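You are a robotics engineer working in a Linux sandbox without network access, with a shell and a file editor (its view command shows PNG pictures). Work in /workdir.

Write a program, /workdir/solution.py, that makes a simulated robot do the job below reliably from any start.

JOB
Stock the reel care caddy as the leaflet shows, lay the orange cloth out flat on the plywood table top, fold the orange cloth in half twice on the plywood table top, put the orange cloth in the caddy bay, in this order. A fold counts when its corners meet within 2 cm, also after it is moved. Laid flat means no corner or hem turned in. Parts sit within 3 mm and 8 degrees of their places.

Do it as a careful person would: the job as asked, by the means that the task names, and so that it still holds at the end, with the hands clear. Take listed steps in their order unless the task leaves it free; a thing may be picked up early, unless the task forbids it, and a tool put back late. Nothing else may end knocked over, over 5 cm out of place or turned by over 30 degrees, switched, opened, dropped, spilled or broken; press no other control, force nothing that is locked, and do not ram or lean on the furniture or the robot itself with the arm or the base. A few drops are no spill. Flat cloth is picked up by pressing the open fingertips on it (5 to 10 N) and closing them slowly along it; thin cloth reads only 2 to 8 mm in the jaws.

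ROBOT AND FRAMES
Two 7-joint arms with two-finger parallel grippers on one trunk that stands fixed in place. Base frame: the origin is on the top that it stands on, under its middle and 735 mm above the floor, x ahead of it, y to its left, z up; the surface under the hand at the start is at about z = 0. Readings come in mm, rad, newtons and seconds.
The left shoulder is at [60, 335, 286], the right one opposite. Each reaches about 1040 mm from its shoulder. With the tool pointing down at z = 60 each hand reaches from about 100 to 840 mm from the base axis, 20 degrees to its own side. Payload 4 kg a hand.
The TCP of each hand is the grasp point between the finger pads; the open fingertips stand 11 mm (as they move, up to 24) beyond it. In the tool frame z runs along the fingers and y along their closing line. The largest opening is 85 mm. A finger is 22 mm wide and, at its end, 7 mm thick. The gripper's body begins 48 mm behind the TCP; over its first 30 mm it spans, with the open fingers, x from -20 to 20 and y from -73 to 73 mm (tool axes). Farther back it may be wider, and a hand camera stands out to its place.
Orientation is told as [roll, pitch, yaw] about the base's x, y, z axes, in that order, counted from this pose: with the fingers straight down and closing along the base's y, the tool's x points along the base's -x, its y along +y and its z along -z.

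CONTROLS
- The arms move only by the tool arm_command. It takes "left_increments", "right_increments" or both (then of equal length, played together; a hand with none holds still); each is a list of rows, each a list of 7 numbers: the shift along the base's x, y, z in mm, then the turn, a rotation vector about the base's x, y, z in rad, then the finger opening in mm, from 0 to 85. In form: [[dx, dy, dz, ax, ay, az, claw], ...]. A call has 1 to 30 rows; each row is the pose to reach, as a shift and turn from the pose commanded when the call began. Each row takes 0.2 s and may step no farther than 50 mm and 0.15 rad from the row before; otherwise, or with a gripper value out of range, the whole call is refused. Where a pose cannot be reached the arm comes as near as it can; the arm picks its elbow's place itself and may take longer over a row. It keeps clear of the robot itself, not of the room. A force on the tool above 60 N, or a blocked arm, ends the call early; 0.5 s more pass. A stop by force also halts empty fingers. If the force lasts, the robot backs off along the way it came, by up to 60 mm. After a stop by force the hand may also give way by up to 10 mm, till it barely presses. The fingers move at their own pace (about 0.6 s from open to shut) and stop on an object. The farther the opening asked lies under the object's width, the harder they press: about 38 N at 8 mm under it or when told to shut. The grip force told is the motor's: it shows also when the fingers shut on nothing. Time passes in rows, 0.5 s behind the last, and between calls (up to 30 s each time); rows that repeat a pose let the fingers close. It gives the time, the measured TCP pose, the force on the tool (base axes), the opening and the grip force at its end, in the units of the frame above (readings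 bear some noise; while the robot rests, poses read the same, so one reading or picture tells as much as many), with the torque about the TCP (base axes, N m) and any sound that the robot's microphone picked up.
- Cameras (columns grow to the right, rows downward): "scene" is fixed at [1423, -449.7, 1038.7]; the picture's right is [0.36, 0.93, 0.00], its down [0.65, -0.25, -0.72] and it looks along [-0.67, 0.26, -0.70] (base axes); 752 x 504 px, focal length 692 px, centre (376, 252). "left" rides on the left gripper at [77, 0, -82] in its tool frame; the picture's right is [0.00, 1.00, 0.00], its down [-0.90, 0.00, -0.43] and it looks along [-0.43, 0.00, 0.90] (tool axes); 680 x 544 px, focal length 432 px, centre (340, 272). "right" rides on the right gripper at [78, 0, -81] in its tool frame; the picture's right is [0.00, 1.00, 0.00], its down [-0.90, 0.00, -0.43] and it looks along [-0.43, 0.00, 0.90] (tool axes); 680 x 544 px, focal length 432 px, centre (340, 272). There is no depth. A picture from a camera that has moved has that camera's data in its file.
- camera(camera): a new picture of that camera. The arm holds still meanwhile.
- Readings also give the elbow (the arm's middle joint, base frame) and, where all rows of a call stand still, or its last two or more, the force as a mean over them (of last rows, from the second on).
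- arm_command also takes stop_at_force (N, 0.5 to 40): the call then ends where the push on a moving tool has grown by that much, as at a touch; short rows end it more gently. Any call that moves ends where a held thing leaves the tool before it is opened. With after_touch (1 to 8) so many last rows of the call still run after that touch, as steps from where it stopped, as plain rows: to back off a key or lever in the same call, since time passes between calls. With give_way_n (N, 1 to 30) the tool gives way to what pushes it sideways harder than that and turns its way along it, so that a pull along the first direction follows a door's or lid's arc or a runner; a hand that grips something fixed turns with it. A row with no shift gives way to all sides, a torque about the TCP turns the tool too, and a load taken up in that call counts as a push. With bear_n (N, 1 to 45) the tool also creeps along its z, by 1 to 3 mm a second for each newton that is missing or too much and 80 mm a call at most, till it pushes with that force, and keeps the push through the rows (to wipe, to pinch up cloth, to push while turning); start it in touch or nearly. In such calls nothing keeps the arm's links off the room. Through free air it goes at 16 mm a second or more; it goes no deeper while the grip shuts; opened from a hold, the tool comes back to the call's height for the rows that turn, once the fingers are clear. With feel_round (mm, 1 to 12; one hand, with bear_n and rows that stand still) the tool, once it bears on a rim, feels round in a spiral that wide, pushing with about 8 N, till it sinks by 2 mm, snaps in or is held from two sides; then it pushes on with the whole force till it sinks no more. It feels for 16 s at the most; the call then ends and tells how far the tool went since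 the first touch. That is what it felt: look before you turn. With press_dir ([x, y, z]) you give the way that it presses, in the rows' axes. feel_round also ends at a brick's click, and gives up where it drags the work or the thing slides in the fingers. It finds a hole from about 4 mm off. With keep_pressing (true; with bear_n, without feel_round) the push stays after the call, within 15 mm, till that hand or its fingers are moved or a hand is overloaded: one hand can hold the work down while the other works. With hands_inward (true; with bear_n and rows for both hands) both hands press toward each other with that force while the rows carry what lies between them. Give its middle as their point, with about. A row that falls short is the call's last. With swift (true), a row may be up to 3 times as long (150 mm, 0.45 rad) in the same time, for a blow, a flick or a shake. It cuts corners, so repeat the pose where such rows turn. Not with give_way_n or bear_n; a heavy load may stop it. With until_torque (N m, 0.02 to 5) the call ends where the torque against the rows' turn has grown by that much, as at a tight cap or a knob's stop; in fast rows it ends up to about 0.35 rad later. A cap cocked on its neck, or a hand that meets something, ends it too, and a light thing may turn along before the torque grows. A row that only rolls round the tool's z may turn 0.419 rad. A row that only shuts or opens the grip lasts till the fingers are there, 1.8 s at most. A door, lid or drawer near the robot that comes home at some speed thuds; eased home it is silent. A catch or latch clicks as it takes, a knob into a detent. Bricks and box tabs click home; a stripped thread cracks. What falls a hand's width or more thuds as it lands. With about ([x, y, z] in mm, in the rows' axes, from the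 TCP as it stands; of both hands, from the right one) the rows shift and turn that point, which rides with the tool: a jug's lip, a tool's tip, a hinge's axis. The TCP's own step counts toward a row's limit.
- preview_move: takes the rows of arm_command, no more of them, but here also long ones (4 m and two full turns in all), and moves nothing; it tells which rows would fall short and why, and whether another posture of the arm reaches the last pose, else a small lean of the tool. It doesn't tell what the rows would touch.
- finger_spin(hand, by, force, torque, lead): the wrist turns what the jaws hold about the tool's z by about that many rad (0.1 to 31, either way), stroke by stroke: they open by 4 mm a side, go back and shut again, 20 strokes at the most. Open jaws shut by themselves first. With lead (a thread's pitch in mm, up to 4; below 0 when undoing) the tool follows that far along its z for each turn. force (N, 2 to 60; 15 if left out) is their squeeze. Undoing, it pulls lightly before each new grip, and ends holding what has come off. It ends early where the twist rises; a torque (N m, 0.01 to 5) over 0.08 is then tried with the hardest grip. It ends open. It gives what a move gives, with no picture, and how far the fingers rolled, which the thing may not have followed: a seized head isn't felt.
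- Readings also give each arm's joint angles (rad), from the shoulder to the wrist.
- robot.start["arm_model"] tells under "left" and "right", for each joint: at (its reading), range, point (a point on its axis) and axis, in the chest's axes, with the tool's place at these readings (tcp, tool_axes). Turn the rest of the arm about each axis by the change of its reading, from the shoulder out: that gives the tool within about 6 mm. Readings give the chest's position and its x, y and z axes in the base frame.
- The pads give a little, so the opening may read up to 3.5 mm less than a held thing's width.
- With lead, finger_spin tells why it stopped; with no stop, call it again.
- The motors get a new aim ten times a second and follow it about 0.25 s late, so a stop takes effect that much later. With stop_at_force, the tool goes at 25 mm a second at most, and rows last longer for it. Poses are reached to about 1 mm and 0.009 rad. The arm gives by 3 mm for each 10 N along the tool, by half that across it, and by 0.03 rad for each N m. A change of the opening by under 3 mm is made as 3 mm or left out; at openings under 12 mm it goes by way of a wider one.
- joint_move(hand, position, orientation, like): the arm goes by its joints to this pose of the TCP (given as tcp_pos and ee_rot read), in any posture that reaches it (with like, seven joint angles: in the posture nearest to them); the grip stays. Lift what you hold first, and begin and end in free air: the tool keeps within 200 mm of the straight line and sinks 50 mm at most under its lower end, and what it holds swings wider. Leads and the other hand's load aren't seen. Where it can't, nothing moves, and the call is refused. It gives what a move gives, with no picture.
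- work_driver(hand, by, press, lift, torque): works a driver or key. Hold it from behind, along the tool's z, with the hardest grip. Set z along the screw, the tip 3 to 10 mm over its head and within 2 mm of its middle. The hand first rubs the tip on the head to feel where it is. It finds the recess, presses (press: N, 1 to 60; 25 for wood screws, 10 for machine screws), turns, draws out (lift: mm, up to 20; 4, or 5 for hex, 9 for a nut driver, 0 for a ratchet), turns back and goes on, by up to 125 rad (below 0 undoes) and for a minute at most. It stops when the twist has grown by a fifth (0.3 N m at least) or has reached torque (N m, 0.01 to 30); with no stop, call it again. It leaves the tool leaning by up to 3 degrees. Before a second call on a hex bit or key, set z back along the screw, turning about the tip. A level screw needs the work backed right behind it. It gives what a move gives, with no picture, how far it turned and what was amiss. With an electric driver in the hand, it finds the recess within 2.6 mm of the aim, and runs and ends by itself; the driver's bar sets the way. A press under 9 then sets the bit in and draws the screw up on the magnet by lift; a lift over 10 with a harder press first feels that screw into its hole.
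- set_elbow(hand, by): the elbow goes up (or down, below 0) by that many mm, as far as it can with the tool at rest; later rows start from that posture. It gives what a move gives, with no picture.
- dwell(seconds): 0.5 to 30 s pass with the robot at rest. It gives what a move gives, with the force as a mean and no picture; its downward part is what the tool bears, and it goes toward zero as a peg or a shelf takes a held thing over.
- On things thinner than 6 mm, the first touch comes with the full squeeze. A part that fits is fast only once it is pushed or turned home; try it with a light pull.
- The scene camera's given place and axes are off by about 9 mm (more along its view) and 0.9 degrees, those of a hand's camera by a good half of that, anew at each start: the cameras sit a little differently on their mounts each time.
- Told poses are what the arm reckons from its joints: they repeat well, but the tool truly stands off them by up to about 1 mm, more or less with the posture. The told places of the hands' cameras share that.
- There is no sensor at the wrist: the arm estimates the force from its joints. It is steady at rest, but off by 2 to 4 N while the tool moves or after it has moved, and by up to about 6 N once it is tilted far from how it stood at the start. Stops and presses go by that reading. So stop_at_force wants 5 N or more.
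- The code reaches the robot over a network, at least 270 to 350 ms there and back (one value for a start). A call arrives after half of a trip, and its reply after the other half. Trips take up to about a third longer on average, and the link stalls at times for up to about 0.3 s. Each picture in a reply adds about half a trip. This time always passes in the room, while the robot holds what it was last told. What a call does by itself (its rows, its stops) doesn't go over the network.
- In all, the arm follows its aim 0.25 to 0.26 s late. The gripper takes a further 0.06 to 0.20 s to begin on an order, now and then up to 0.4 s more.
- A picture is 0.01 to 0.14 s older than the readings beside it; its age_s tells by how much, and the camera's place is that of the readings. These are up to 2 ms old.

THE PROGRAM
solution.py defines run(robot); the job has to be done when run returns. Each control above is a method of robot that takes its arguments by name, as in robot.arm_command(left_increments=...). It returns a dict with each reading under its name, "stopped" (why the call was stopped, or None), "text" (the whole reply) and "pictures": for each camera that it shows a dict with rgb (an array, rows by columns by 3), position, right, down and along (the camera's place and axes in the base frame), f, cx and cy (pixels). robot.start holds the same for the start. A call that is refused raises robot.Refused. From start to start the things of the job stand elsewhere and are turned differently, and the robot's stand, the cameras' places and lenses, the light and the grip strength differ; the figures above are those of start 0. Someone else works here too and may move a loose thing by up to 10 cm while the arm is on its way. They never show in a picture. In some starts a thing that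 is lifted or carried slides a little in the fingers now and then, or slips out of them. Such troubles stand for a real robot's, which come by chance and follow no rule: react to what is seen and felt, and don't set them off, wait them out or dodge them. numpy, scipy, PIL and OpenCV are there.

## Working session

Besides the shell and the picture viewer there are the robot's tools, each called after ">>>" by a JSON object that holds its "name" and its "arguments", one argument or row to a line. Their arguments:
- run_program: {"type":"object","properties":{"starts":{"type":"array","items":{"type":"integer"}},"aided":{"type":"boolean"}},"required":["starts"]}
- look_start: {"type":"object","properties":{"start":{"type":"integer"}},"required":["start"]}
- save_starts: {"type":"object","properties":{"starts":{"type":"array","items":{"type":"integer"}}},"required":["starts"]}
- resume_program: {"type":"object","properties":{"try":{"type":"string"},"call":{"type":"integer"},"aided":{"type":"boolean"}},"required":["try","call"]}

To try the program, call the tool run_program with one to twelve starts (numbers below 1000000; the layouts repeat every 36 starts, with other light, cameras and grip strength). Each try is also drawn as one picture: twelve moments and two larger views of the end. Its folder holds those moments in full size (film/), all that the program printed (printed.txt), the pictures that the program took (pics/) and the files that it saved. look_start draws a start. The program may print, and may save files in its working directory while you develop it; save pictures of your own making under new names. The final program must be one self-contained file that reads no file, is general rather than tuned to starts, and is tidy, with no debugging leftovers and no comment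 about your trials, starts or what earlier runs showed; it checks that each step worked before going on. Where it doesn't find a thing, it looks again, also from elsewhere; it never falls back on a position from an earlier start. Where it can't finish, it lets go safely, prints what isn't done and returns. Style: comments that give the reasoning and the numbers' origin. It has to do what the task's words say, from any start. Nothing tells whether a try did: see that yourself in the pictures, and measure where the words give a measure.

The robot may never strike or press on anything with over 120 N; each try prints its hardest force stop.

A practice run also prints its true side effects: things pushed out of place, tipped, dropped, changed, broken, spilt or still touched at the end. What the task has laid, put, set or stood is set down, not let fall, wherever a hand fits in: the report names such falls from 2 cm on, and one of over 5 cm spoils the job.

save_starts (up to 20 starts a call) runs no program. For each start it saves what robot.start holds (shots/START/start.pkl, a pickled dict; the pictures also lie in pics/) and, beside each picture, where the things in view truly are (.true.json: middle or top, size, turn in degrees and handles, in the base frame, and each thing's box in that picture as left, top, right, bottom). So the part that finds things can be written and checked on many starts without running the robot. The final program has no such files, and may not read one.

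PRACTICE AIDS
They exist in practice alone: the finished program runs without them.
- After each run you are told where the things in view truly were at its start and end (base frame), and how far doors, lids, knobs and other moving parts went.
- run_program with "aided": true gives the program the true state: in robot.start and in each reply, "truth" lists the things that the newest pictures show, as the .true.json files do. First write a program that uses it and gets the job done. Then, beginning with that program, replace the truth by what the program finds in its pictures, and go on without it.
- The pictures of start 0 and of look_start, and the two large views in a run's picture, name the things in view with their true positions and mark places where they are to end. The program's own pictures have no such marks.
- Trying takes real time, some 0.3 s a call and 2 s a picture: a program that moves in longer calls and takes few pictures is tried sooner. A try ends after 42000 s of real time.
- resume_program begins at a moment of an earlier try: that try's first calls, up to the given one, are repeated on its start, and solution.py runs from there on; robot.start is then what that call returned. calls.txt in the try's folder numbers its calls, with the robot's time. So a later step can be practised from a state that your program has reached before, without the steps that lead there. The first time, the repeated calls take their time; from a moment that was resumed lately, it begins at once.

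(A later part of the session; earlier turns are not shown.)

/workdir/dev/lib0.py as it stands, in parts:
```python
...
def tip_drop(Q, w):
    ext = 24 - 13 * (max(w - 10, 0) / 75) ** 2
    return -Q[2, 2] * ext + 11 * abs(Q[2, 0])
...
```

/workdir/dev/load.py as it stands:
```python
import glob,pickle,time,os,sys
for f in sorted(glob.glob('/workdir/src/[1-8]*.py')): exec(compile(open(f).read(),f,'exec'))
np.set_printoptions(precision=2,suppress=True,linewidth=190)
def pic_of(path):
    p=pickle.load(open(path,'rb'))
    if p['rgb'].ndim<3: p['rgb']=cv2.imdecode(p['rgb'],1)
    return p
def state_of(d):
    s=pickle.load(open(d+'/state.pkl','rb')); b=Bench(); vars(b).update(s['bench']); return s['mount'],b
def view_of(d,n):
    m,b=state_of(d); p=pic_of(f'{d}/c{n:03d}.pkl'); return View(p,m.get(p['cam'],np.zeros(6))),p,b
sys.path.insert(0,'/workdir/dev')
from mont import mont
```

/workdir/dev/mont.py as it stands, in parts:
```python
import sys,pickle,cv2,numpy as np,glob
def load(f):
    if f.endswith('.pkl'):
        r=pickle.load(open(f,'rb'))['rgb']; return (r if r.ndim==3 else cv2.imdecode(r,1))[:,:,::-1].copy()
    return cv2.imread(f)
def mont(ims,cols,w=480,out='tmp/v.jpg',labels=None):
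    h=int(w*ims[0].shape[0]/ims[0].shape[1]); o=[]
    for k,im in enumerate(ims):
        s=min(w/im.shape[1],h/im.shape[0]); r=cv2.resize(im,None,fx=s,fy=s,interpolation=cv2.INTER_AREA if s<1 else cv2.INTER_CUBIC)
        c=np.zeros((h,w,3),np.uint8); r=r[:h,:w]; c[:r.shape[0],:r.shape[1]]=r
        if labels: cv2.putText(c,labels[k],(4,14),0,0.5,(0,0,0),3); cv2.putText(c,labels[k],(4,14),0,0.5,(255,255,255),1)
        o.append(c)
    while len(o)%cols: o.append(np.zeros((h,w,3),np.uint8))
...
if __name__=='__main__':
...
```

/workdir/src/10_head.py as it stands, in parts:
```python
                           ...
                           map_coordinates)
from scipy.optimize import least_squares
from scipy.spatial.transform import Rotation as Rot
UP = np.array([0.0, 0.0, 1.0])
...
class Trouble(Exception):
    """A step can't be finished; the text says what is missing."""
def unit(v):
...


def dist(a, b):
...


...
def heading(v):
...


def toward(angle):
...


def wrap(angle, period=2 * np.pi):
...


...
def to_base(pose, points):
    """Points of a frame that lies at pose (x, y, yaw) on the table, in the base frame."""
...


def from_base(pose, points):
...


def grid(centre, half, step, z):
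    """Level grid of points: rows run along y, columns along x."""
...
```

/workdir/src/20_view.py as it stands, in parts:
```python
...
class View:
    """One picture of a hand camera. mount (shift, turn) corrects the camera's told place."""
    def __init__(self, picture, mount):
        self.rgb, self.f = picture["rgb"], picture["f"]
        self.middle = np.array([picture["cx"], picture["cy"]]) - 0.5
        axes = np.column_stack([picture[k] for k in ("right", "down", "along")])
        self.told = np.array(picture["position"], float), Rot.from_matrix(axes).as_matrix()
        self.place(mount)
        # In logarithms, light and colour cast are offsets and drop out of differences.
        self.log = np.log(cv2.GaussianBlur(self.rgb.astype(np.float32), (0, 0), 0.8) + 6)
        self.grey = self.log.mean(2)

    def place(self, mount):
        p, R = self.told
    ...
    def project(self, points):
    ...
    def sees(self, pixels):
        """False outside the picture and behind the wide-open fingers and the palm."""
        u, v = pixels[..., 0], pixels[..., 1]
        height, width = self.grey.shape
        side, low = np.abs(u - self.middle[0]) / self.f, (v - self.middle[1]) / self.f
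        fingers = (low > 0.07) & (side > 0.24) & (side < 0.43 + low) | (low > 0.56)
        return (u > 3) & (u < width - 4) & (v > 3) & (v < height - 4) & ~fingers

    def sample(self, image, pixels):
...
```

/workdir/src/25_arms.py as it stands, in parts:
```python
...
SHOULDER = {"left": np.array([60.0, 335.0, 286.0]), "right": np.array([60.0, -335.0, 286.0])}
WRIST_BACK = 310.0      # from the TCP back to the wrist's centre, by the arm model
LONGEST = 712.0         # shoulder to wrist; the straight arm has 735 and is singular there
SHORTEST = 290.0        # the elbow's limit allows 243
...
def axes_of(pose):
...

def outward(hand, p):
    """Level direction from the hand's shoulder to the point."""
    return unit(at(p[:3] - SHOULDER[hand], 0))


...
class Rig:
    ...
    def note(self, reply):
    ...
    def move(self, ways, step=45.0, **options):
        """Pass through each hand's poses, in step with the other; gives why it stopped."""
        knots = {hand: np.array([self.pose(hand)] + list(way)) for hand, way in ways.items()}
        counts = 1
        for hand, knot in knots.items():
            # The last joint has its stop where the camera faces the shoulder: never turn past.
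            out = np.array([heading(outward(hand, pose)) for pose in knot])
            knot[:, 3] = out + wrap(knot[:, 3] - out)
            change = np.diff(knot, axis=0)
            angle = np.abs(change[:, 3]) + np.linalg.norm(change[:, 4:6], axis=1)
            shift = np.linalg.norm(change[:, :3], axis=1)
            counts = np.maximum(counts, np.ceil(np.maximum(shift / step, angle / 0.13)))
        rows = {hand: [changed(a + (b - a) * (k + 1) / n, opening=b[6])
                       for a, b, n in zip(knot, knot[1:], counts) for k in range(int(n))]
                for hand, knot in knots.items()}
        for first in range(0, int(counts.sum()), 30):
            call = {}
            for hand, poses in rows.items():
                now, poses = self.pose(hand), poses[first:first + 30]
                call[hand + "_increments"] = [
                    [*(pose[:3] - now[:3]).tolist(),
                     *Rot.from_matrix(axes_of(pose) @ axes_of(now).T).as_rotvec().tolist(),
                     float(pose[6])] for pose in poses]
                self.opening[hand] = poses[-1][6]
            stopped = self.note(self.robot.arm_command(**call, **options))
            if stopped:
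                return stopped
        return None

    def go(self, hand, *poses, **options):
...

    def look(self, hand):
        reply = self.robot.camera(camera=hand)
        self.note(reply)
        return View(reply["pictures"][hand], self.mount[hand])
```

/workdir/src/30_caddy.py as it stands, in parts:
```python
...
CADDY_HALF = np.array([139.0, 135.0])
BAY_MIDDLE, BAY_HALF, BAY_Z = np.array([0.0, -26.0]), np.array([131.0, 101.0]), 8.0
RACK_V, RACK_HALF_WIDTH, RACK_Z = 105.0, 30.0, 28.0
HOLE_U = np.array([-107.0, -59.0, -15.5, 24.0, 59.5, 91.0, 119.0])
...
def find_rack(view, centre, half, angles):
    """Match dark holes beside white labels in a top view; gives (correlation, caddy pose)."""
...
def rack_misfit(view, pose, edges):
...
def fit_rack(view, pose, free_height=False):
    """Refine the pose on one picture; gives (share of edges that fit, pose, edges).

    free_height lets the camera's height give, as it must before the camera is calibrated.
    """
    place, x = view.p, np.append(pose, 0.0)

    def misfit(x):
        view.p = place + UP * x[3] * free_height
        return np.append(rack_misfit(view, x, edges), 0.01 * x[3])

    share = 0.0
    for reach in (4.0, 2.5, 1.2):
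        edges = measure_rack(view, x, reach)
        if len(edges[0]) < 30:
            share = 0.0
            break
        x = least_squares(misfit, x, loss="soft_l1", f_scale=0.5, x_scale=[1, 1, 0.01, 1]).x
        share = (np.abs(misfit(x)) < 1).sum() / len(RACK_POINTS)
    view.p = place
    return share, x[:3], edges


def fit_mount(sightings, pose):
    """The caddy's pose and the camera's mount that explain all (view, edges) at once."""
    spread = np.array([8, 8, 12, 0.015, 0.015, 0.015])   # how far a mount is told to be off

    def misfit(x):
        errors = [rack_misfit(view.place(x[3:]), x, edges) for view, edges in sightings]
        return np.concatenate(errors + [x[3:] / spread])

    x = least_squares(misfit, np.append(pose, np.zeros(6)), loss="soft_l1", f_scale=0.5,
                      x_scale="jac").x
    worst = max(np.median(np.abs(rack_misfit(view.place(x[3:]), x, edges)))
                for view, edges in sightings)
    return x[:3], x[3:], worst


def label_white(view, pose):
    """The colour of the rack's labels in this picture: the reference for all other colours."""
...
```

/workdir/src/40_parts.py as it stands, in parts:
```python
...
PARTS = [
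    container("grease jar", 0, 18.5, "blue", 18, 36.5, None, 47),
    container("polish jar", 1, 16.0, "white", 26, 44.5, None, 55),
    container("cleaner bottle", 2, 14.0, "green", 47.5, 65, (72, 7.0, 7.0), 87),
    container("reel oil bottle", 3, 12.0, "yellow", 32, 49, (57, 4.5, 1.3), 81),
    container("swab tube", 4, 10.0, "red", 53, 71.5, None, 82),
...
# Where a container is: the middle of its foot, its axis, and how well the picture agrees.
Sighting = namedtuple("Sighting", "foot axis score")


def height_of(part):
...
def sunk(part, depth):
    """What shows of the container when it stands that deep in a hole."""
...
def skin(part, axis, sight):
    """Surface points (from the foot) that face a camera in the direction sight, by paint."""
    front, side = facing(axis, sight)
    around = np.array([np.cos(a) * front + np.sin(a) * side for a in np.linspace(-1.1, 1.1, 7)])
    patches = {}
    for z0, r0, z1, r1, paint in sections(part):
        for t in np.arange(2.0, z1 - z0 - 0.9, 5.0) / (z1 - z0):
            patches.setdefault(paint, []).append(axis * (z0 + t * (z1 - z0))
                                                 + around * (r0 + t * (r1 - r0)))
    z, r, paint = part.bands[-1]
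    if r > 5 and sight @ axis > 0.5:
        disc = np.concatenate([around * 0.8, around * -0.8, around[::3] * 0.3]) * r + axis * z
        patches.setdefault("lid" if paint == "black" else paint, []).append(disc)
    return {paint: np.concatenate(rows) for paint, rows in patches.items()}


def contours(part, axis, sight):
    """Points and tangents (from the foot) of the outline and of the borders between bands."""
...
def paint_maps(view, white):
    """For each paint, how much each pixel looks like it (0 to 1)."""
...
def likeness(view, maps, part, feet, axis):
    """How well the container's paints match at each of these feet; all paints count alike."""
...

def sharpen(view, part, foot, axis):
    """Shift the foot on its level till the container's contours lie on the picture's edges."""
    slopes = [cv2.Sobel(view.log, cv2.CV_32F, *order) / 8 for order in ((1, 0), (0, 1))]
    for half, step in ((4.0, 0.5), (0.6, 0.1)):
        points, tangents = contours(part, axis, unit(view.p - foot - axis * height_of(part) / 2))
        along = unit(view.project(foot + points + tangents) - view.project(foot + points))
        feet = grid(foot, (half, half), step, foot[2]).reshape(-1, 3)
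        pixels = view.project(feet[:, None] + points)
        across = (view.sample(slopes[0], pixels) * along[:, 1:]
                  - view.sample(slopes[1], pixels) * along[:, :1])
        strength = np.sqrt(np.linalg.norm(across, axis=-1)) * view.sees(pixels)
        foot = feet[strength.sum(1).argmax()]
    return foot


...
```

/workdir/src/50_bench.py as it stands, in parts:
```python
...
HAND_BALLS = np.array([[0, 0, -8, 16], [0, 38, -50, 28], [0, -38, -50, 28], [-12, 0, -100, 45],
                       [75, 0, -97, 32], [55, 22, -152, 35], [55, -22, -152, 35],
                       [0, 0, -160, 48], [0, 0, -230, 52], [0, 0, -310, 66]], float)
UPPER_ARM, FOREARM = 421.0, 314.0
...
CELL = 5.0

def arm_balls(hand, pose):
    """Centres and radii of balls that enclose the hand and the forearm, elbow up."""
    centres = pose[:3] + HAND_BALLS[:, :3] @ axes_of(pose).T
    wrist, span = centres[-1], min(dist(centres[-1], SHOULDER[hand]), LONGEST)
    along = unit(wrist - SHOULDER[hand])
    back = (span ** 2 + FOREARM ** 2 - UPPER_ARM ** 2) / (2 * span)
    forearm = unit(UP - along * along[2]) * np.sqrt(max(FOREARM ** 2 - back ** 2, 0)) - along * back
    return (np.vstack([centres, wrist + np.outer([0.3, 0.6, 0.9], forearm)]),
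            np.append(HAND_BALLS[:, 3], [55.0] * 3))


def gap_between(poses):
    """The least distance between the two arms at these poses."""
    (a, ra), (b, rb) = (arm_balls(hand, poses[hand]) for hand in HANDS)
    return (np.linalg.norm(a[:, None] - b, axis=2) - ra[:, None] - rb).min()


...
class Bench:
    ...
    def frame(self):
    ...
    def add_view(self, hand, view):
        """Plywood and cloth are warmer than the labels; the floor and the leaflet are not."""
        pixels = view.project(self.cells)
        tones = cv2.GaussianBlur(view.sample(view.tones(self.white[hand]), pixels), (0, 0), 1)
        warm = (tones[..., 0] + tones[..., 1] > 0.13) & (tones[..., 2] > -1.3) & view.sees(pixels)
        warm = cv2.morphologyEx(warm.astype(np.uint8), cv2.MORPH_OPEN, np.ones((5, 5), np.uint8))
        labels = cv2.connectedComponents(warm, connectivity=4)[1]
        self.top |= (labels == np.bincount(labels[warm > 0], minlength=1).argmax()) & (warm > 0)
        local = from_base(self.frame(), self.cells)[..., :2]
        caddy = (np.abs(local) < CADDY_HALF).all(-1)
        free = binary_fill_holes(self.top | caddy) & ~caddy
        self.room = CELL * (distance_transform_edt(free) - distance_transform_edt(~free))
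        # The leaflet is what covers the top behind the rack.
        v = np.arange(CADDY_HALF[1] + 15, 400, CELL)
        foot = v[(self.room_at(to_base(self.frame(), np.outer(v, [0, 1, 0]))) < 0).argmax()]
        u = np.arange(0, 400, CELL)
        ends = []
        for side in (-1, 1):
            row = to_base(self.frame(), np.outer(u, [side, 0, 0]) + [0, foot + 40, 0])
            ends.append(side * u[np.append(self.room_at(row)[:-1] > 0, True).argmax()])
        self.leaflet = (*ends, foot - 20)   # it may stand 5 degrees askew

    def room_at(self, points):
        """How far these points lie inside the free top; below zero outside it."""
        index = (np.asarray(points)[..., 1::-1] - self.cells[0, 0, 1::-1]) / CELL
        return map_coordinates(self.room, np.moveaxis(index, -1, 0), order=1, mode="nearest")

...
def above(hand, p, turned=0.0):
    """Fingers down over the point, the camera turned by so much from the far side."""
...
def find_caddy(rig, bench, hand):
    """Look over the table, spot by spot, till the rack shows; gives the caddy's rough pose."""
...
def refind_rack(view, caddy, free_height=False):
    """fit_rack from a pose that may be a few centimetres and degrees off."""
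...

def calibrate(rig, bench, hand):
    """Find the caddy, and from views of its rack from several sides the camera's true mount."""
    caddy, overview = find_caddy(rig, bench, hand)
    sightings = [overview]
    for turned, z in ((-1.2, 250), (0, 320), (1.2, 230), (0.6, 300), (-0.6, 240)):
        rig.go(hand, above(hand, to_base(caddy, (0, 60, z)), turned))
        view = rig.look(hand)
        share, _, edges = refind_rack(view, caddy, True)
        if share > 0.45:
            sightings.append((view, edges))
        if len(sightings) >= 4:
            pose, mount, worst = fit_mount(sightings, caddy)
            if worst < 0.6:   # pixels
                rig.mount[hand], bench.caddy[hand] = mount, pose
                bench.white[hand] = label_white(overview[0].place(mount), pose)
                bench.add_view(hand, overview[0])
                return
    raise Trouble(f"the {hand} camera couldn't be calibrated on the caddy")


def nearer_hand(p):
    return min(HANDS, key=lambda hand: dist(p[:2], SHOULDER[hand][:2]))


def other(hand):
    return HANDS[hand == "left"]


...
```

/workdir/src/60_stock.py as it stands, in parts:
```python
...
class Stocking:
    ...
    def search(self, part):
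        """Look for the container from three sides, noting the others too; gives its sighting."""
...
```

View /workdir/tmp/v.jpg

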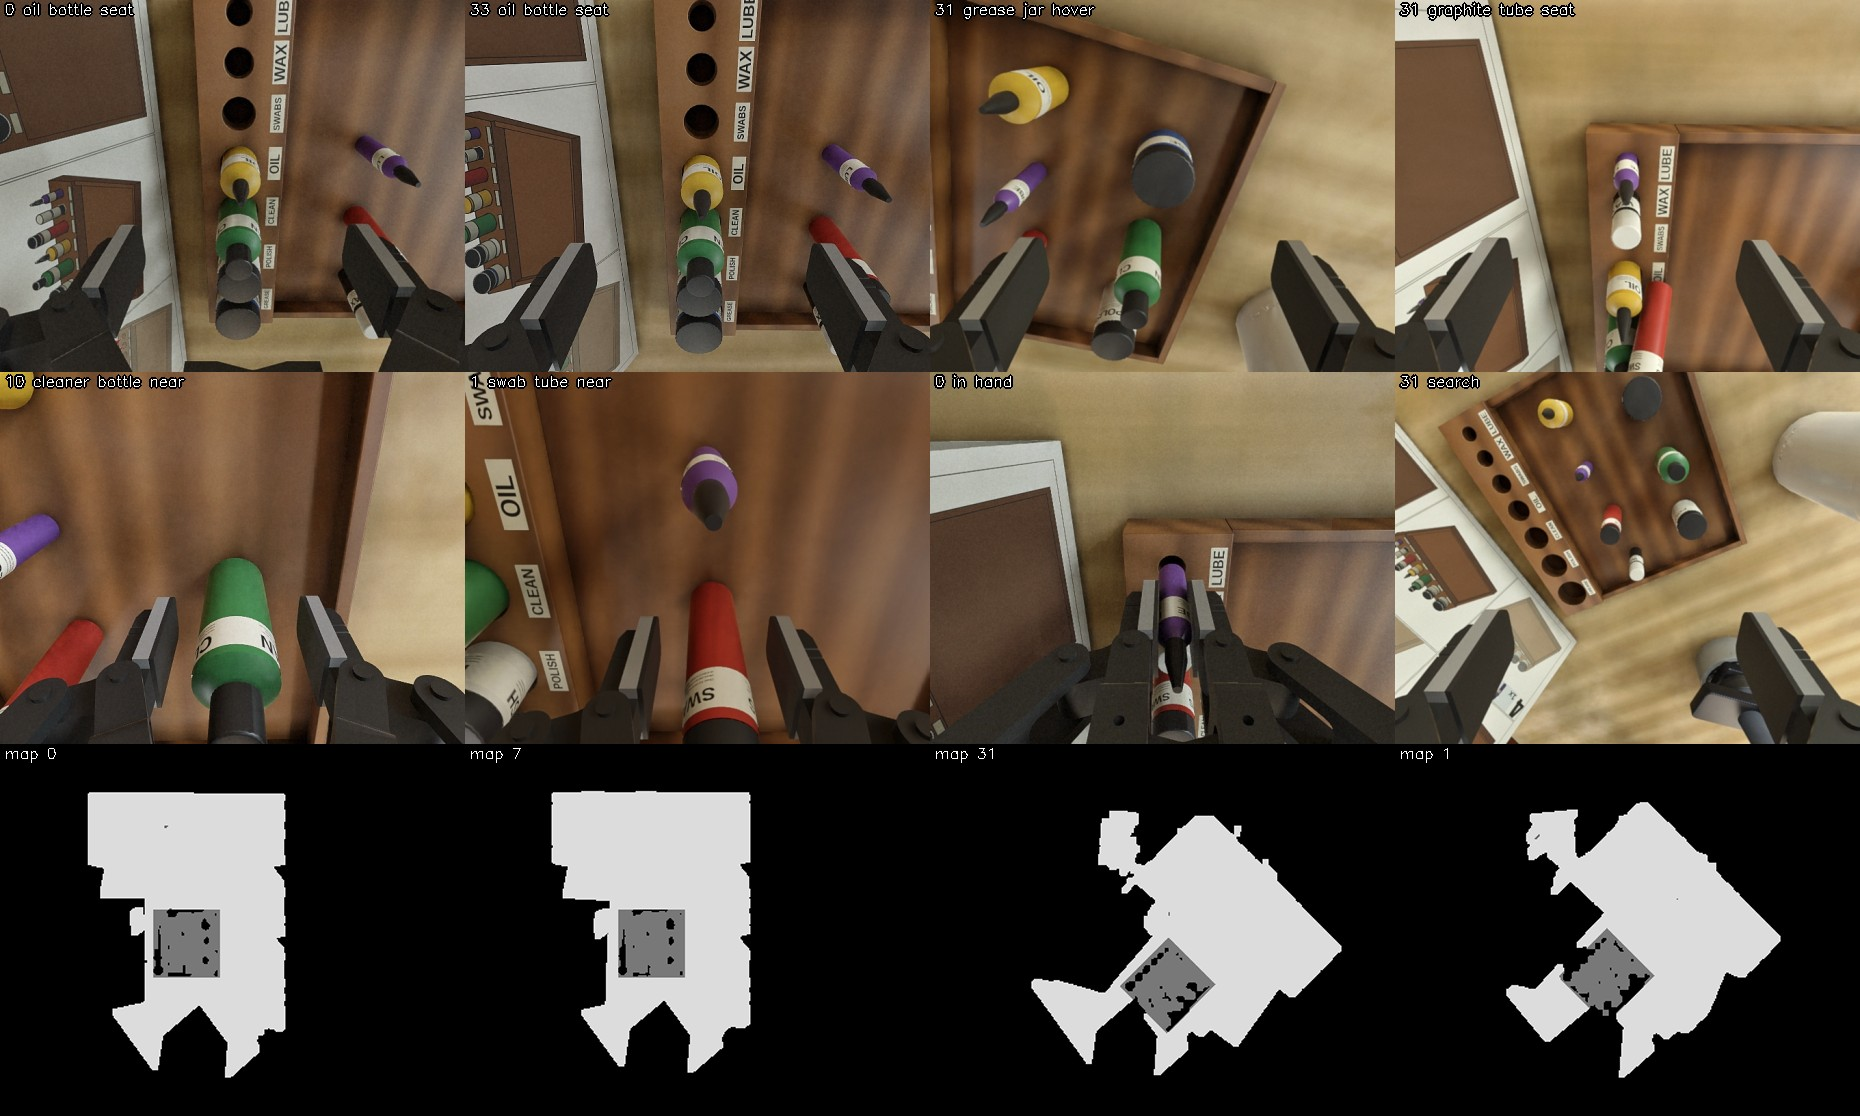

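```bash
cd /workdir; cat > dev/t10.py <<'E'
exec(open('/workdir/dev/load.py').read())
import re
for s in (0,1,2,3,7,10,13,15,24,31,33):
    d=f'runs/008_start{s}'; o=''
    for f in sorted(glob.glob(d+'/c*.pkl')):
        p=pickle.load(open(f,'rb')); h=p['cam']; r=p['read']
        if r[h+'_grip_force']>8:
            tcp=np.array(r[h+'_tcp_pos']); T=min([t for t in p['truth'] if 'tilt' in t and t['size'][0]<60],key=lambda t:dist(t['centre'][:2],tcp[:2]))
            o+=' %s z%+.0f t%d'%(T['name'][:3],T['foot_top_z'][0]-tcp[2]+48,T['tilt'])
    print(s,o)
print(open('runs/008_start31/log.txt').read().split('survey')[1][:1500].split('\n',1)[1])
for s,h in ((5,'right'),(10,'right'),(13,'right'),(2,'right'),(0,'right')):
    d=f'runs/008_start{s}'; P=[pic_of(f) for f in sorted(glob.glob(d+'/c*.pkl'))[:14]]; P=[p for p in P if p['cam']==h][:6 if s==5 else 4]
    v=View(P[0],np.zeros(6)); share,caddy,e=fit_rack(v,find_rack(v,(400,-80),450,np.radians(np.arange(0,360,3)))[1],True); S=[(v,e)]; sh=[share]
    for p in P[1:]:
        w=View(p,np.zeros(6)); share,_,e=refind_rack(w,caddy,True); S.append((w,e)); sh.append(share)
    pose,m,worst=fit_mount(S,caddy)
    print(s,np.array(sh),pose[:2],np.degrees(pose[2]).round(2),m[:3],np.degrees(m[3:]),np.array([np.median(np.abs(rack_misfit(v,pose,e))) for v,e in S]),[p.get('age_s') for p in P])
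    print('    own fits',*[(fit_rack(v,pose)[1]-pose)*[1,1,57.3] for v,e in S])
E
python3 dev/t10.py
```

```text
Traceback (most recent call last):
  File "/workdir/dev/t10.py", line 7, in <module>
    if r[h+'_grip_force']>8:
       ~^^^^^^^^^^^^^^^^^
KeyError: 'left_grip_force'
```

```bash
cd /workdir; python3 - <<'E'
import pickle
p=pickle.load(open('runs/008_start0/c119.pkl','rb')); print(p['read']); print([k for k in p])
E
sed -i "s/if r\[h+'_grip_force'\]>8:/m=re.search(r'#%d .*\\\\[(.*?)\\\\] F.* g(\\\\d+) '%(int(f[-7:-4])-1),open(d+'\/log.txt').read())\n        if int(m.group(2))>8:/; s/tcp=np.array(r\[h+'_tcp_pos'\])/tcp=np.array(m.group(1).split(),float)/" dev/t10.py; python3 dev/t10.py
```

```text
{'stopped': None, 'text': 'taken', 'taken': ''}
['position', 'right', 'down', 'along', 'f', 'cx', 'cy', 'age_s', 'rgb', 'truth', 'cam', 'read']
0  gre z+0 t0 pol z-0 t0 cle z-0 t0 ree z-0 t0 swa z-0 t0 wax z-1 t0 gra z-0 t0
1  gre z-1 t0 pol z+1 t0 cle z+0 t0 ree z+0 t0
2  gre z+0 t0 pol z-0 t0 cle z+0 t0 ree z-1 t0 swa z-1 t0 wax z+0 t0 gra z-0 t0
3  pol z+0 t0 cle z-1 t0 ree z-1 t0 swa z-1 t0 wax z-1 t0 gra z-0 t0
7  pol z-0 t0 cle z+0 t0 ree z-0 t0 swa z-0 t0 wax z-1 t0 gra z-0 t0
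10  gre z-1 t0 pol z-0 t0
13  gre z-0 t0 pol z+0 t0 cle z+1 t0 ree z-1 t0 swa z-0 t0 wax z-1 t0 gra z-0 t0
15  gre z+0 t0 pol z-0 t0 cle z-1 t0 ree z+1 t0 swa z-1 t0 wax z-1 t0 gra z+0 t0
24  gre z+0 t0 pol z+1 t0 cle z+1 t0 ree z+1 t0 swa z-0 t0 wax z+0 t0 gra z-1 t0
31  gre z-0 t0 pol z+0 t0 cle z-2 t0 ree z+0 t0 wax z-1 t0 gra z-1 t0
33  gre z-1 t0 pol z-0 t0 cle z-0 t0 ree z-1 t0 swa z-0 t0 wax z-1 t0 gra z+0 t0
  #26 70s/222r   | l [ 257.8 -226.9  299.8] F[0 0 1] w85.3 g0 q3,5,6,7 [-0.4  0.2  1.6 -0.1] ez597
  #27 picture left
grease jar 0.15 [  55.3 -204.6    0. ]
polish jar 0.54 [-69.6 -75.3   8. ]
cleaner bottle 0.35 [  1.  -78.2   8. ]
reel oil bottle 0.08 [93.9  6.5  8. ]
swab tube 0.44 [-31.4   7.8   8. ]
wax stick 0.53 [-95.    5.1   8. ]
graphite tube 0.3 [32.5 11.8  8. ]
  #28 75s/236r   | l [ 258.3 -226.6  300.2] F[ 0 -1  1] w85.3 g0 q3,5,6,7 [-0.6  0.4  1.6  1. ] ez588
  #29 picture left
grease jar 0.26 [ 69.8 -73.7   8. ]
polish jar 0.35 [-69.1 -74.6   8. ]
cleaner bottle 0.11 [-59.1 -78.9   8. ]
reel oil bottle 0.54 [95.7  9.6  8. ]
swab tube 0.44 [-31.1   7.8   8. ]
wax stick 0.45 [-94.8   5.3   8. ]
graphite tube 0.43 [33. 12.  8.]
  #30 81s/253r   | l [ 258.3 -226.3  300.3] F[-1  0 -1] w85.3 g0 q3,5,6,7 [-0.1  0.1  1.6 -1.2] ez604
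  #31 picture left
grease jar 0.41 [ 70.6 -74.7   8. ]
polish jar 0.64 [-69.4 -75.8   8. ]
cleaner bottle 0.06 [  3.3 -72.9   8. ]
reel oil bottle 0.05 [92.1 11.3  8. ]
swab tube 0.46 [-31.    7.5   8. ]
wax stick 0.48 [-95.4   4.6   8. ]
graphite tube 0.15 [-32.3 167.2   0. ]
  #32 85s/266r   | l [ 274.  -311.4  135.6] F[-1  0  0] w85.3 g0 q3,5,6,7 [-0.2  0.1  1.4 -0.8] ez49
5 [1.   0.97 0.97 0.98 1.   0.83] [394.99  -3.06] 0.2 [3.36 3.05 3.89] [-0.11  0.01 -0.3 ] [0.23 0.19 0.92 0.17 0.14 0.16] [0.095, 0.108, 0.119, 0.09, 0.099, 0.09]
    own fits [-0.23  0.2   0.03] [0.05 0.07 0.03] [ 0.74 -0.69 -0.07] [-0.1   0.01 -0.01] [-0.1   0.1  -0.01] [-0.01  0.08  0.01]
10 [0.98 1.   0.95 0.99] [443.41  -2.89] -0.72 [-0.46  0.48 -3.72] [-0.47 -0.59  1.1 ] [0.15 0.27 0.18 0.29] [0.035, 0.018, 0.041, 0.038]
    own fits [-0.11  0.03 -0.06] [-0.05  0.01 -0.02] [0.07 0.01 0.02] [ 0.02 -0.02  0.02]
13 [1.   0.98 0.96 1.  ] [444.17  -3.76] -0.58 [ 2.76 -5.82  0.15] [-0.46  0.02  0.87] [0.12 0.22 0.21 0.28] [0.023, 0.044, 0.041, 0.014]
    own fits [-0.13  0.1  -0.03] [-0.    0.05  0.01] [ 0.16 -0.11  0.01] [-0.06  0.01  0.  ]
2 [0.97 0.99 0.96 1.  ] [445.52  -2.6 ] 0.33 [ 3.97  1.46 -1.84] [-0.25 -0.03  0.44] [0.14 0.16 0.1  0.15] [0.046, 0.037, 0.028, 0.032]
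    own fits [0.01 0.02 0.02] [0.05 0.02 0.01] [-0.05 -0.06 -0.03] [-0.    0.02  0.01]
0 [1.   1.   0.98 0.98] [445.28  -2.49] -0.01 [-4.45  7.06 -9.27] [ 0.07 -0.23  0.29] [0.1  0.19 0.11 0.22] [0.055, 0.025, 0.029, 0.024]
    own fits [0.01 0.01 0.01] [-0.01 -0.01 -0.  ] [-0.01  0.02  0.  ] [ 0.01 -0.01 -0.  ]
```

```bash
cd /workdir; python3 - <<'E'
s=open('src/40_parts.py').read()
i=s.index('def sharpen(')
s=s[:i]+'''def crispness(view, part, feet, axis):
    """How strong the picture's edges are along the container's contours at each of these feet."""
    foot = feet.mean(0)
    points, tangents = contours(part, axis, unit(view.p - foot - axis * height_of(part) / 2))
    along = unit(view.project(foot + points + tangents) - view.project(foot + points))
    pixels = view.project(feet[:, None] + points)
    across = (view.sample(view.slopes[0], pixels) * along[:, 1:]
              - view.sample(view.slopes[1], pixels) * along[:, :1])
    return (np.sqrt(np.linalg.norm(across, axis=-1)) * view.sees(pixels)).mean(1)


def sharpen(view, maps, part, foot, axis):
    """Shift the foot on its level: first by the paints, then by the contours."""
    feet = grid(foot, (4, 4), 0.5, foot[2]).reshape(-1, 3)
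    scores = likeness(view, maps, part, feet, axis)
    feet = feet[scores >= 0.8 * scores.max()]
    foot = feet[crispness(view, part, feet, axis).argmax()]
    feet = grid(foot, (0.4, 0.4), 0.1, foot[2]).reshape(-1, 3)
    return Sighting(feet[crispness(view, part, feet, axis).argmax()], axis, scores.max())


def floor_under(caddy, points):
    """Height of what a thing rests on there: the table, the bay's floor, or rack and walls."""
    local = from_base(caddy, points)[..., :2]
    floor = np.where((np.abs(local) < CADDY_HALF).all(-1), RACK_Z, 0.0)
    return np.where((np.abs(local - BAY_MIDDLE) < BAY_HALF).all(-1), BAY_Z, floor)


def places(caddy, centre, half, step):
    """A grid of resting places round the centre."""
    points = grid(centre, (half, half), step, 0).reshape(-1, 3)
    points[:, 2] = floor_under(caddy, points)
    return points


def near_paint(view, maps, part, points):
    """Which of these points show within 8 pixels of the container's body paint."""
    pixels = view.project(points)
    paint = cv2.dilate(maps[part.bands[0][2]], np.ones((17, 17), np.uint8))
    return view.sees(pixels) & (view.sample(paint, pixels) > 0.3)


def find_standing(view, maps, part, feet):
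    """The best of these places for the container upright."""
    feet = feet[near_paint(view, maps, part, feet + UP * part.bands[0][0] / 2)]
    if not len(feet):
        return NOT_SEEN
    return sharpen(view, maps, part, feet[likeness(view, maps, part, feet, UP).argmax()], UP)


def find_lying(view, maps, part, rests):
    """The best of these places, and the best heading, for the container on its side."""
    # The middle of its lowest band lies over the place, one radius up.
    bands = rests + UP * part.radius
    bands, best = bands[near_paint(view, maps, part, bands)], NOT_SEEN
    for angle in np.radians(np.arange(0, 360, 8)) if len(bands) else ():
        feet = bands - toward(angle) * part.bands[0][0] / 2
        scores = likeness(view, maps, part, feet, toward(angle))
        if scores.max() > best.score:
            best = Sighting(feet[scores.argmax()], toward(angle), scores.max())
    return best


def fit_freely(looks, part, sighting):
    """Place and slant of a fallen container from several (view, maps): it may lean on something."""
    half = height_of(part) / 2
    middle = sighting.foot + sighting.axis * half

    def placed(x):
        angle, slant = heading(sighting.axis) + x[3] / half, x[4] / half
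        axis = toward(angle) * np.cos(slant) + UP * np.sin(slant)
        return (middle + x[:3] - axis * half)[None], axis

    def misfit(x):
        return -sum(likeness(view, maps, part, *placed(x))[0]
                    * (0.1 + crispness(view, part, *placed(x))[0]) for view, maps in looks)

    # Seen from one side only, a higher place looks much like a nearer one: start from several.
    ray = (looks[0][0].p - middle) / (looks[0][0].p - middle)[2]
    starts = [np.append(ray * up, [0, slant])
              for up, slant in itertools.product((-8, 0, 10, 20), (-12, 0, 12))]
    fits = [minimize(misfit, x, method="Nelder-Mead",
                     options={"initial_simplex": x + 4 * np.eye(6, 5), "xatol": 0.2})
            for x in sorted(starts, key=misfit)[:3]]
    feet, axis = placed(min(fits, key=lambda fit: fit.fun).x)
    return Sighting(feet[0], axis,
                    max(likeness(view, maps, part, feet, axis)[0] for view, maps in looks))


'''
s=s.replace('''Sighting = namedtuple("Sighting", "foot axis score")
''','''Sighting = namedtuple("Sighting", "foot axis score")
NOT_SEEN = Sighting(np.zeros(3), UP, 0.0)
''')
s=s.replace('''    z, r, paint = part.bands[-1]
    if r > 5 and sight''','''    z, r, paint = part.bands[-1]
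    if r > 5 and sight''')
open('src/40_parts.py','w').write(s)

s=open('src/10_head.py').read()
s=s.replace("import least_squares","import least_squares, minimize")
open('src/10_head.py','w').write(s)

s=open('src/20_view.py').read()
s=s.replace('''        self.grey = self.log.mean(2)
''','''        self.grey = self.log.mean(2)
        self.slopes = [cv2.Sobel(self.log, cv2.CV_32F, *order) / 8 for order in ((1, 0), (0, 1))]
''')
s=s.replace("| (low > 0.56)\n","| (low > 0.58)\n")
open('src/20_view.py','w').write(s)

s=open('src/30_caddy.py').read()
s=s.replace('''        return np.append(rack_misfit(view, x, edges), 0.01 * x[3])
''','''        # What a partial view of the rack leaves open stays as it was.
        return np.append(rack_misfit(view, x, edges), (x - first) * [0.1, 0.1, 50, 0.01])
''').replace('''    place, x = view.p, np.append(pose, 0.0)
''','''    place, first = view.p, np.append(pose, 0.0)
    x = first
''').replace("(np.abs(misfit(x)) < 1).sum()","(np.abs(misfit(x)[:-4]) < 1).sum()")
s=s.replace('''    worst = max(np.median(np.abs(rack_misfit(view.place(x[3:]), x, edges)))
                for view, edges in sightings)
    return x[:3], x[3:], worst
''','''    return x[:3], x[3:], [np.median(np.abs(rack_misfit(view.place(x[3:]), x, edges)))
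                          for view, edges in sightings]
''').replace('''"""The caddy's pose and the camera's mount that explain all (view, edges) at once."""''','''"""Fit all (view, edges) at once; gives caddy pose, camera mount and each view's misfit."""''')
open('src/30_caddy.py','w').write(s)

s=open('src/25_arms.py').read()
s=s.replace('''        knots = {hand: np.array([self.pose(hand)] + list(way)) for hand, way in ways.items()}
''','''        # One more row at the end lets the arm come to rest before it is read.
        knots = {hand: np.array([self.pose(hand), *way, way[-1]]) for hand, way in ways.items()}
''')
open('src/25_arms.py','w').write(s)

s=open('src/50_bench.py').read()
old=s[s.index("        # The leaflet is what covers"):s.index("    def room_at")]
new='''        # The leaflet is what covers the top behind the rack; its ends are sought from outside.
        def first_covered(u, v):
            line = np.column_stack(np.broadcast_arrays(u, v, 0))
            return line[(self.room_at(to_base(self.frame(), line)) < 0).argmax()]

        foot = min(first_covered(u, np.arange(150, 400, CELL))[1] for u in (-80, -40, 0, 40))
        ends = [first_covered(side * np.arange(400, 0, -CELL), foot + 60)[0] for side in (-1, 1)]
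        self.leaflet = (*ends, foot - 15)   # it may stand a little askew

    def shift_caddy(self, hand, pose):
        change = pose - self.caddy[hand]
        self.caddy = {hand: old + change for hand, old in self.caddy.items()}

'''
s=s.replace(old,new)
old=s[s.index("def calibrate("):s.index("def nearer_hand")]
new='''def calibrate(rig, bench, hand):
    """Find the caddy, and from views of its rack the camera's true mount.

    Turning the hand tells the mount's shift from the caddy's, moving it tells their turns apart.
    """
    caddy, overview = find_caddy(rig, bench, hand)
    sightings = [overview]
    for u, z, turned in ((70, 260, -1.2), (0, 320, 0), (-70, 240, 1.2), (-60, 300, 0.6),
                         (60, 260, -0.6), (0, 250, 0)):
        rig.go(hand, above(hand, to_base(caddy, (u, 60, z)), turned))
        rig.wait(0.5)
        view = rig.look(hand)
        share, _, edges = refind_rack(view, caddy, True)
        if share > 0.45:
            sightings.append((view, edges))
        if len(sightings) >= 4:
            pose, mount, misfits = fit_mount(sightings, caddy)
            if max(misfits) < 0.5:   # pixels
                rig.mount[hand], bench.caddy[hand] = mount, pose
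                bench.white[hand] = label_white(overview[0].place(mount), pose)
                bench.add_view(hand, overview[0])
                return
            del sightings[int(np.argmax(misfits))]
    raise Trouble(f"the {hand} camera couldn't be calibrated on the caddy")


'''
s=s.replace(old,new)
old=s[s.index("def arm_balls("):s.index("def gap_between")]
new='''def forearm_of(hand, wrist):
    """From the wrist to the elbow, with the elbow up."""
    span, along = min(dist(wrist, SHOULDER[hand]), LONGEST), unit(wrist - SHOULDER[hand])
    back = (span ** 2 + FOREARM ** 2 - UPPER_ARM ** 2) / (2 * span)
    return unit(UP - along * along[2]) * np.sqrt(max(FOREARM ** 2 - back ** 2, 0)) - along * back


def can_take(hand, pose):
    """Whether the pose is in reach, with the last two joints well off their stops."""
    fingers = axes_of(pose)[:, 2]
    wrist = pose[:3] - WRIST_BACK * fingers
    return bool(SHORTEST <= dist(wrist, SHOULDER[hand]) <= LONGEST + 1
                and np.hypot(*(wrist - SHOULDER[hand])[:2]) > 160
                and unit(forearm_of(hand, wrist)) @ fingers < 0.25     # a bend under 105 degrees
                and abs(wrap(pose[3] - heading(outward(hand, pose)))) < 2.0)


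def arm_balls(hand, pose):
    """Centres and radii of balls that enclose the hand and the forearm."""
    centres = pose[:3] + HAND_BALLS[:, :3] @ axes_of(pose).T
    forearm = centres[-1] + np.outer([0.3, 0.6, 0.9], forearm_of(hand, centres[-1]))
    return np.vstack([centres, forearm]), np.append(HAND_BALLS[:, 3], [55.0] * 3)


'''
s=s.replace(old,new)
open('src/50_bench.py','w').write(s)

s=open('src/25_arms.py').read()
s=s.replace('''    def look(self, hand):''','''    def wait(self, seconds):
        self.note(self.robot.dwell(seconds=seconds))

    def look(self, hand):''')
s=s.replace('''def outward(hand, p):''','''def tip_drop(pose):
    """How far the fingertips' lowest corner lies under the TCP; they advance as they close."""
    x, _, z = axes_of(pose)[2]
    return -z * (24 - 13 * (max(pose[6] - 10, 0) / 75) ** 2) + 11 * abs(x)


def outward(hand, p):''')
open('src/25_arms.py','w').write(s)
E
cat > dev/t11.py <<'E'
exec(open('/workdir/dev/load.py').read())
import re
res={}
for s in (0,1,2,3,7,10,13,15,24,31,33):
    d=f'runs/008_start{s}'; L=open(d+'/log.txt').read().split('\n'); done=set()
    for i,l in enumerate(L):
        m=re.match(r'(.*) (hover|near|seat) ',l)
        if not m or m.groups() in done: continue
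        done.add(m.groups()); n=int(re.search(r'#(\d+)',L[i-1]).group(1)); v,p,b=view_of(d,n); h=p['cam']
        part=[q for q in PARTS if q.name==m.group(1)][0]; T=[t for t in p['truth'] if t['name']==part.name]
        if not T: continue
        T=T[0]; maps=paint_maps(v,b.white[h]); c=np.array(T['centre'])
        if m.group(2)=='seat':
            up=sunk(part,20); r=sharpen(v,maps,up,to_base(b.caddy[h],(HOLE_U[part.hole],108,28)),UP)
            hi=sharpen(v,maps,part,to_base(b.caddy[h],(HOLE_U[part.hole],108,28)),UP).score
        else: r=find_standing(v,maps,part,places(b.caddy[h],c+[1,-1,0],21 if m.group(2)=='hover' else 6,3)); hi=0
        res.setdefault((m.group(2),part.name[:4]),[]).append((r.score,dist(r.foot[:2],c[:2]),hi))
for k,r in sorted(res.items()):
    r=np.array(r); print(k,np.sort(r[:,0])[:4],np.sort(r[:,1])[::-1][:4],'higher',r[:,2].max().round(2))
E
python3 dev/t11.py
```

```text
('hover', 'clea') [0.5  0.5  0.55 0.58] [1.84 1.36 1.3  1.28] higher 0.0
('hover', 'grap') [0.41 0.53 0.54 0.54] [1.61 1.56 1.4  1.3 ] higher 0.0
('hover', 'grea') [0.35 0.36 0.37 0.45] [3.34 2.75 2.75 2.72] higher 0.0
('hover', 'poli') [0.57 0.62 0.63 0.63] [1.71 1.36 1.24 1.22] higher 0.0
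('hover', 'reel') [0.42 0.46 0.47 0.51] [1.63 1.61 1.57 1.52] higher 0.0
('hover', 'swab') [0.55 0.59 0.6  0.6 ] [1.5  1.2  1.1  1.06] higher 0.0
('hover', 'wax ') [0.42 0.45 0.47 0.49] [1.56 1.2  1.2  1.14] higher 0.0
('near', 'clea') [0.32 0.36 0.37 0.37] [2.65 1.97 1.17 1.12] higher 0.0
('near', 'grap') [0.56 0.59 0.59 0.6 ] [2.75 1.65 1.56 1.3 ] higher 0.0
('near', 'grea') [0.47 0.48 0.49 0.53] [1.87 1.5  1.41 1.28] higher 0.0
('near', 'poli') [0.53 0.59 0.61 0.62] [1.7  1.34 1.3  1.22] higher 0.0
('near', 'reel') [0.45 0.46 0.53 0.6 ] [1.91 1.64 1.4  1.17] higher 0.0
('near', 'swab') [0.35 0.42 0.47 0.5 ] [2.33 1.32 1.08 1.02] higher 0.0
('near', 'wax ') [0.59 0.61 0.63 0.68] [1.3  1.14 0.92 0.86] higher 0.0
('seat', 'clea') [0.51 0.56 0.56 0.56] [1.97 1.95 1.76 1.71] higher 0.39
('seat', 'grap') [0.36 0.38 0.46 0.47] [2.1  1.7  1.51 1.5 ] higher 0.26
('seat', 'grea') [0.15 0.15 0.53 0.54] [271.89 262.74   1.55   1.48] higher 0.29
('seat', 'poli') [0.56 0.56 0.58 0.59] [1.91 1.5  1.46 1.37] higher 0.4
('seat', 'reel') [0.41 0.45 0.5  0.53] [1.96 1.64 1.52 1.47] higher 0.28
('seat', 'swab') [0.01 0.49 0.53 0.53] [51.98  1.64  1.46  1.31] higher 0.32
('seat', 'wax ') [0.36 0.37 0.44 0.48] [1.88 1.47 1.37 1.3 ] higher 0.33
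```

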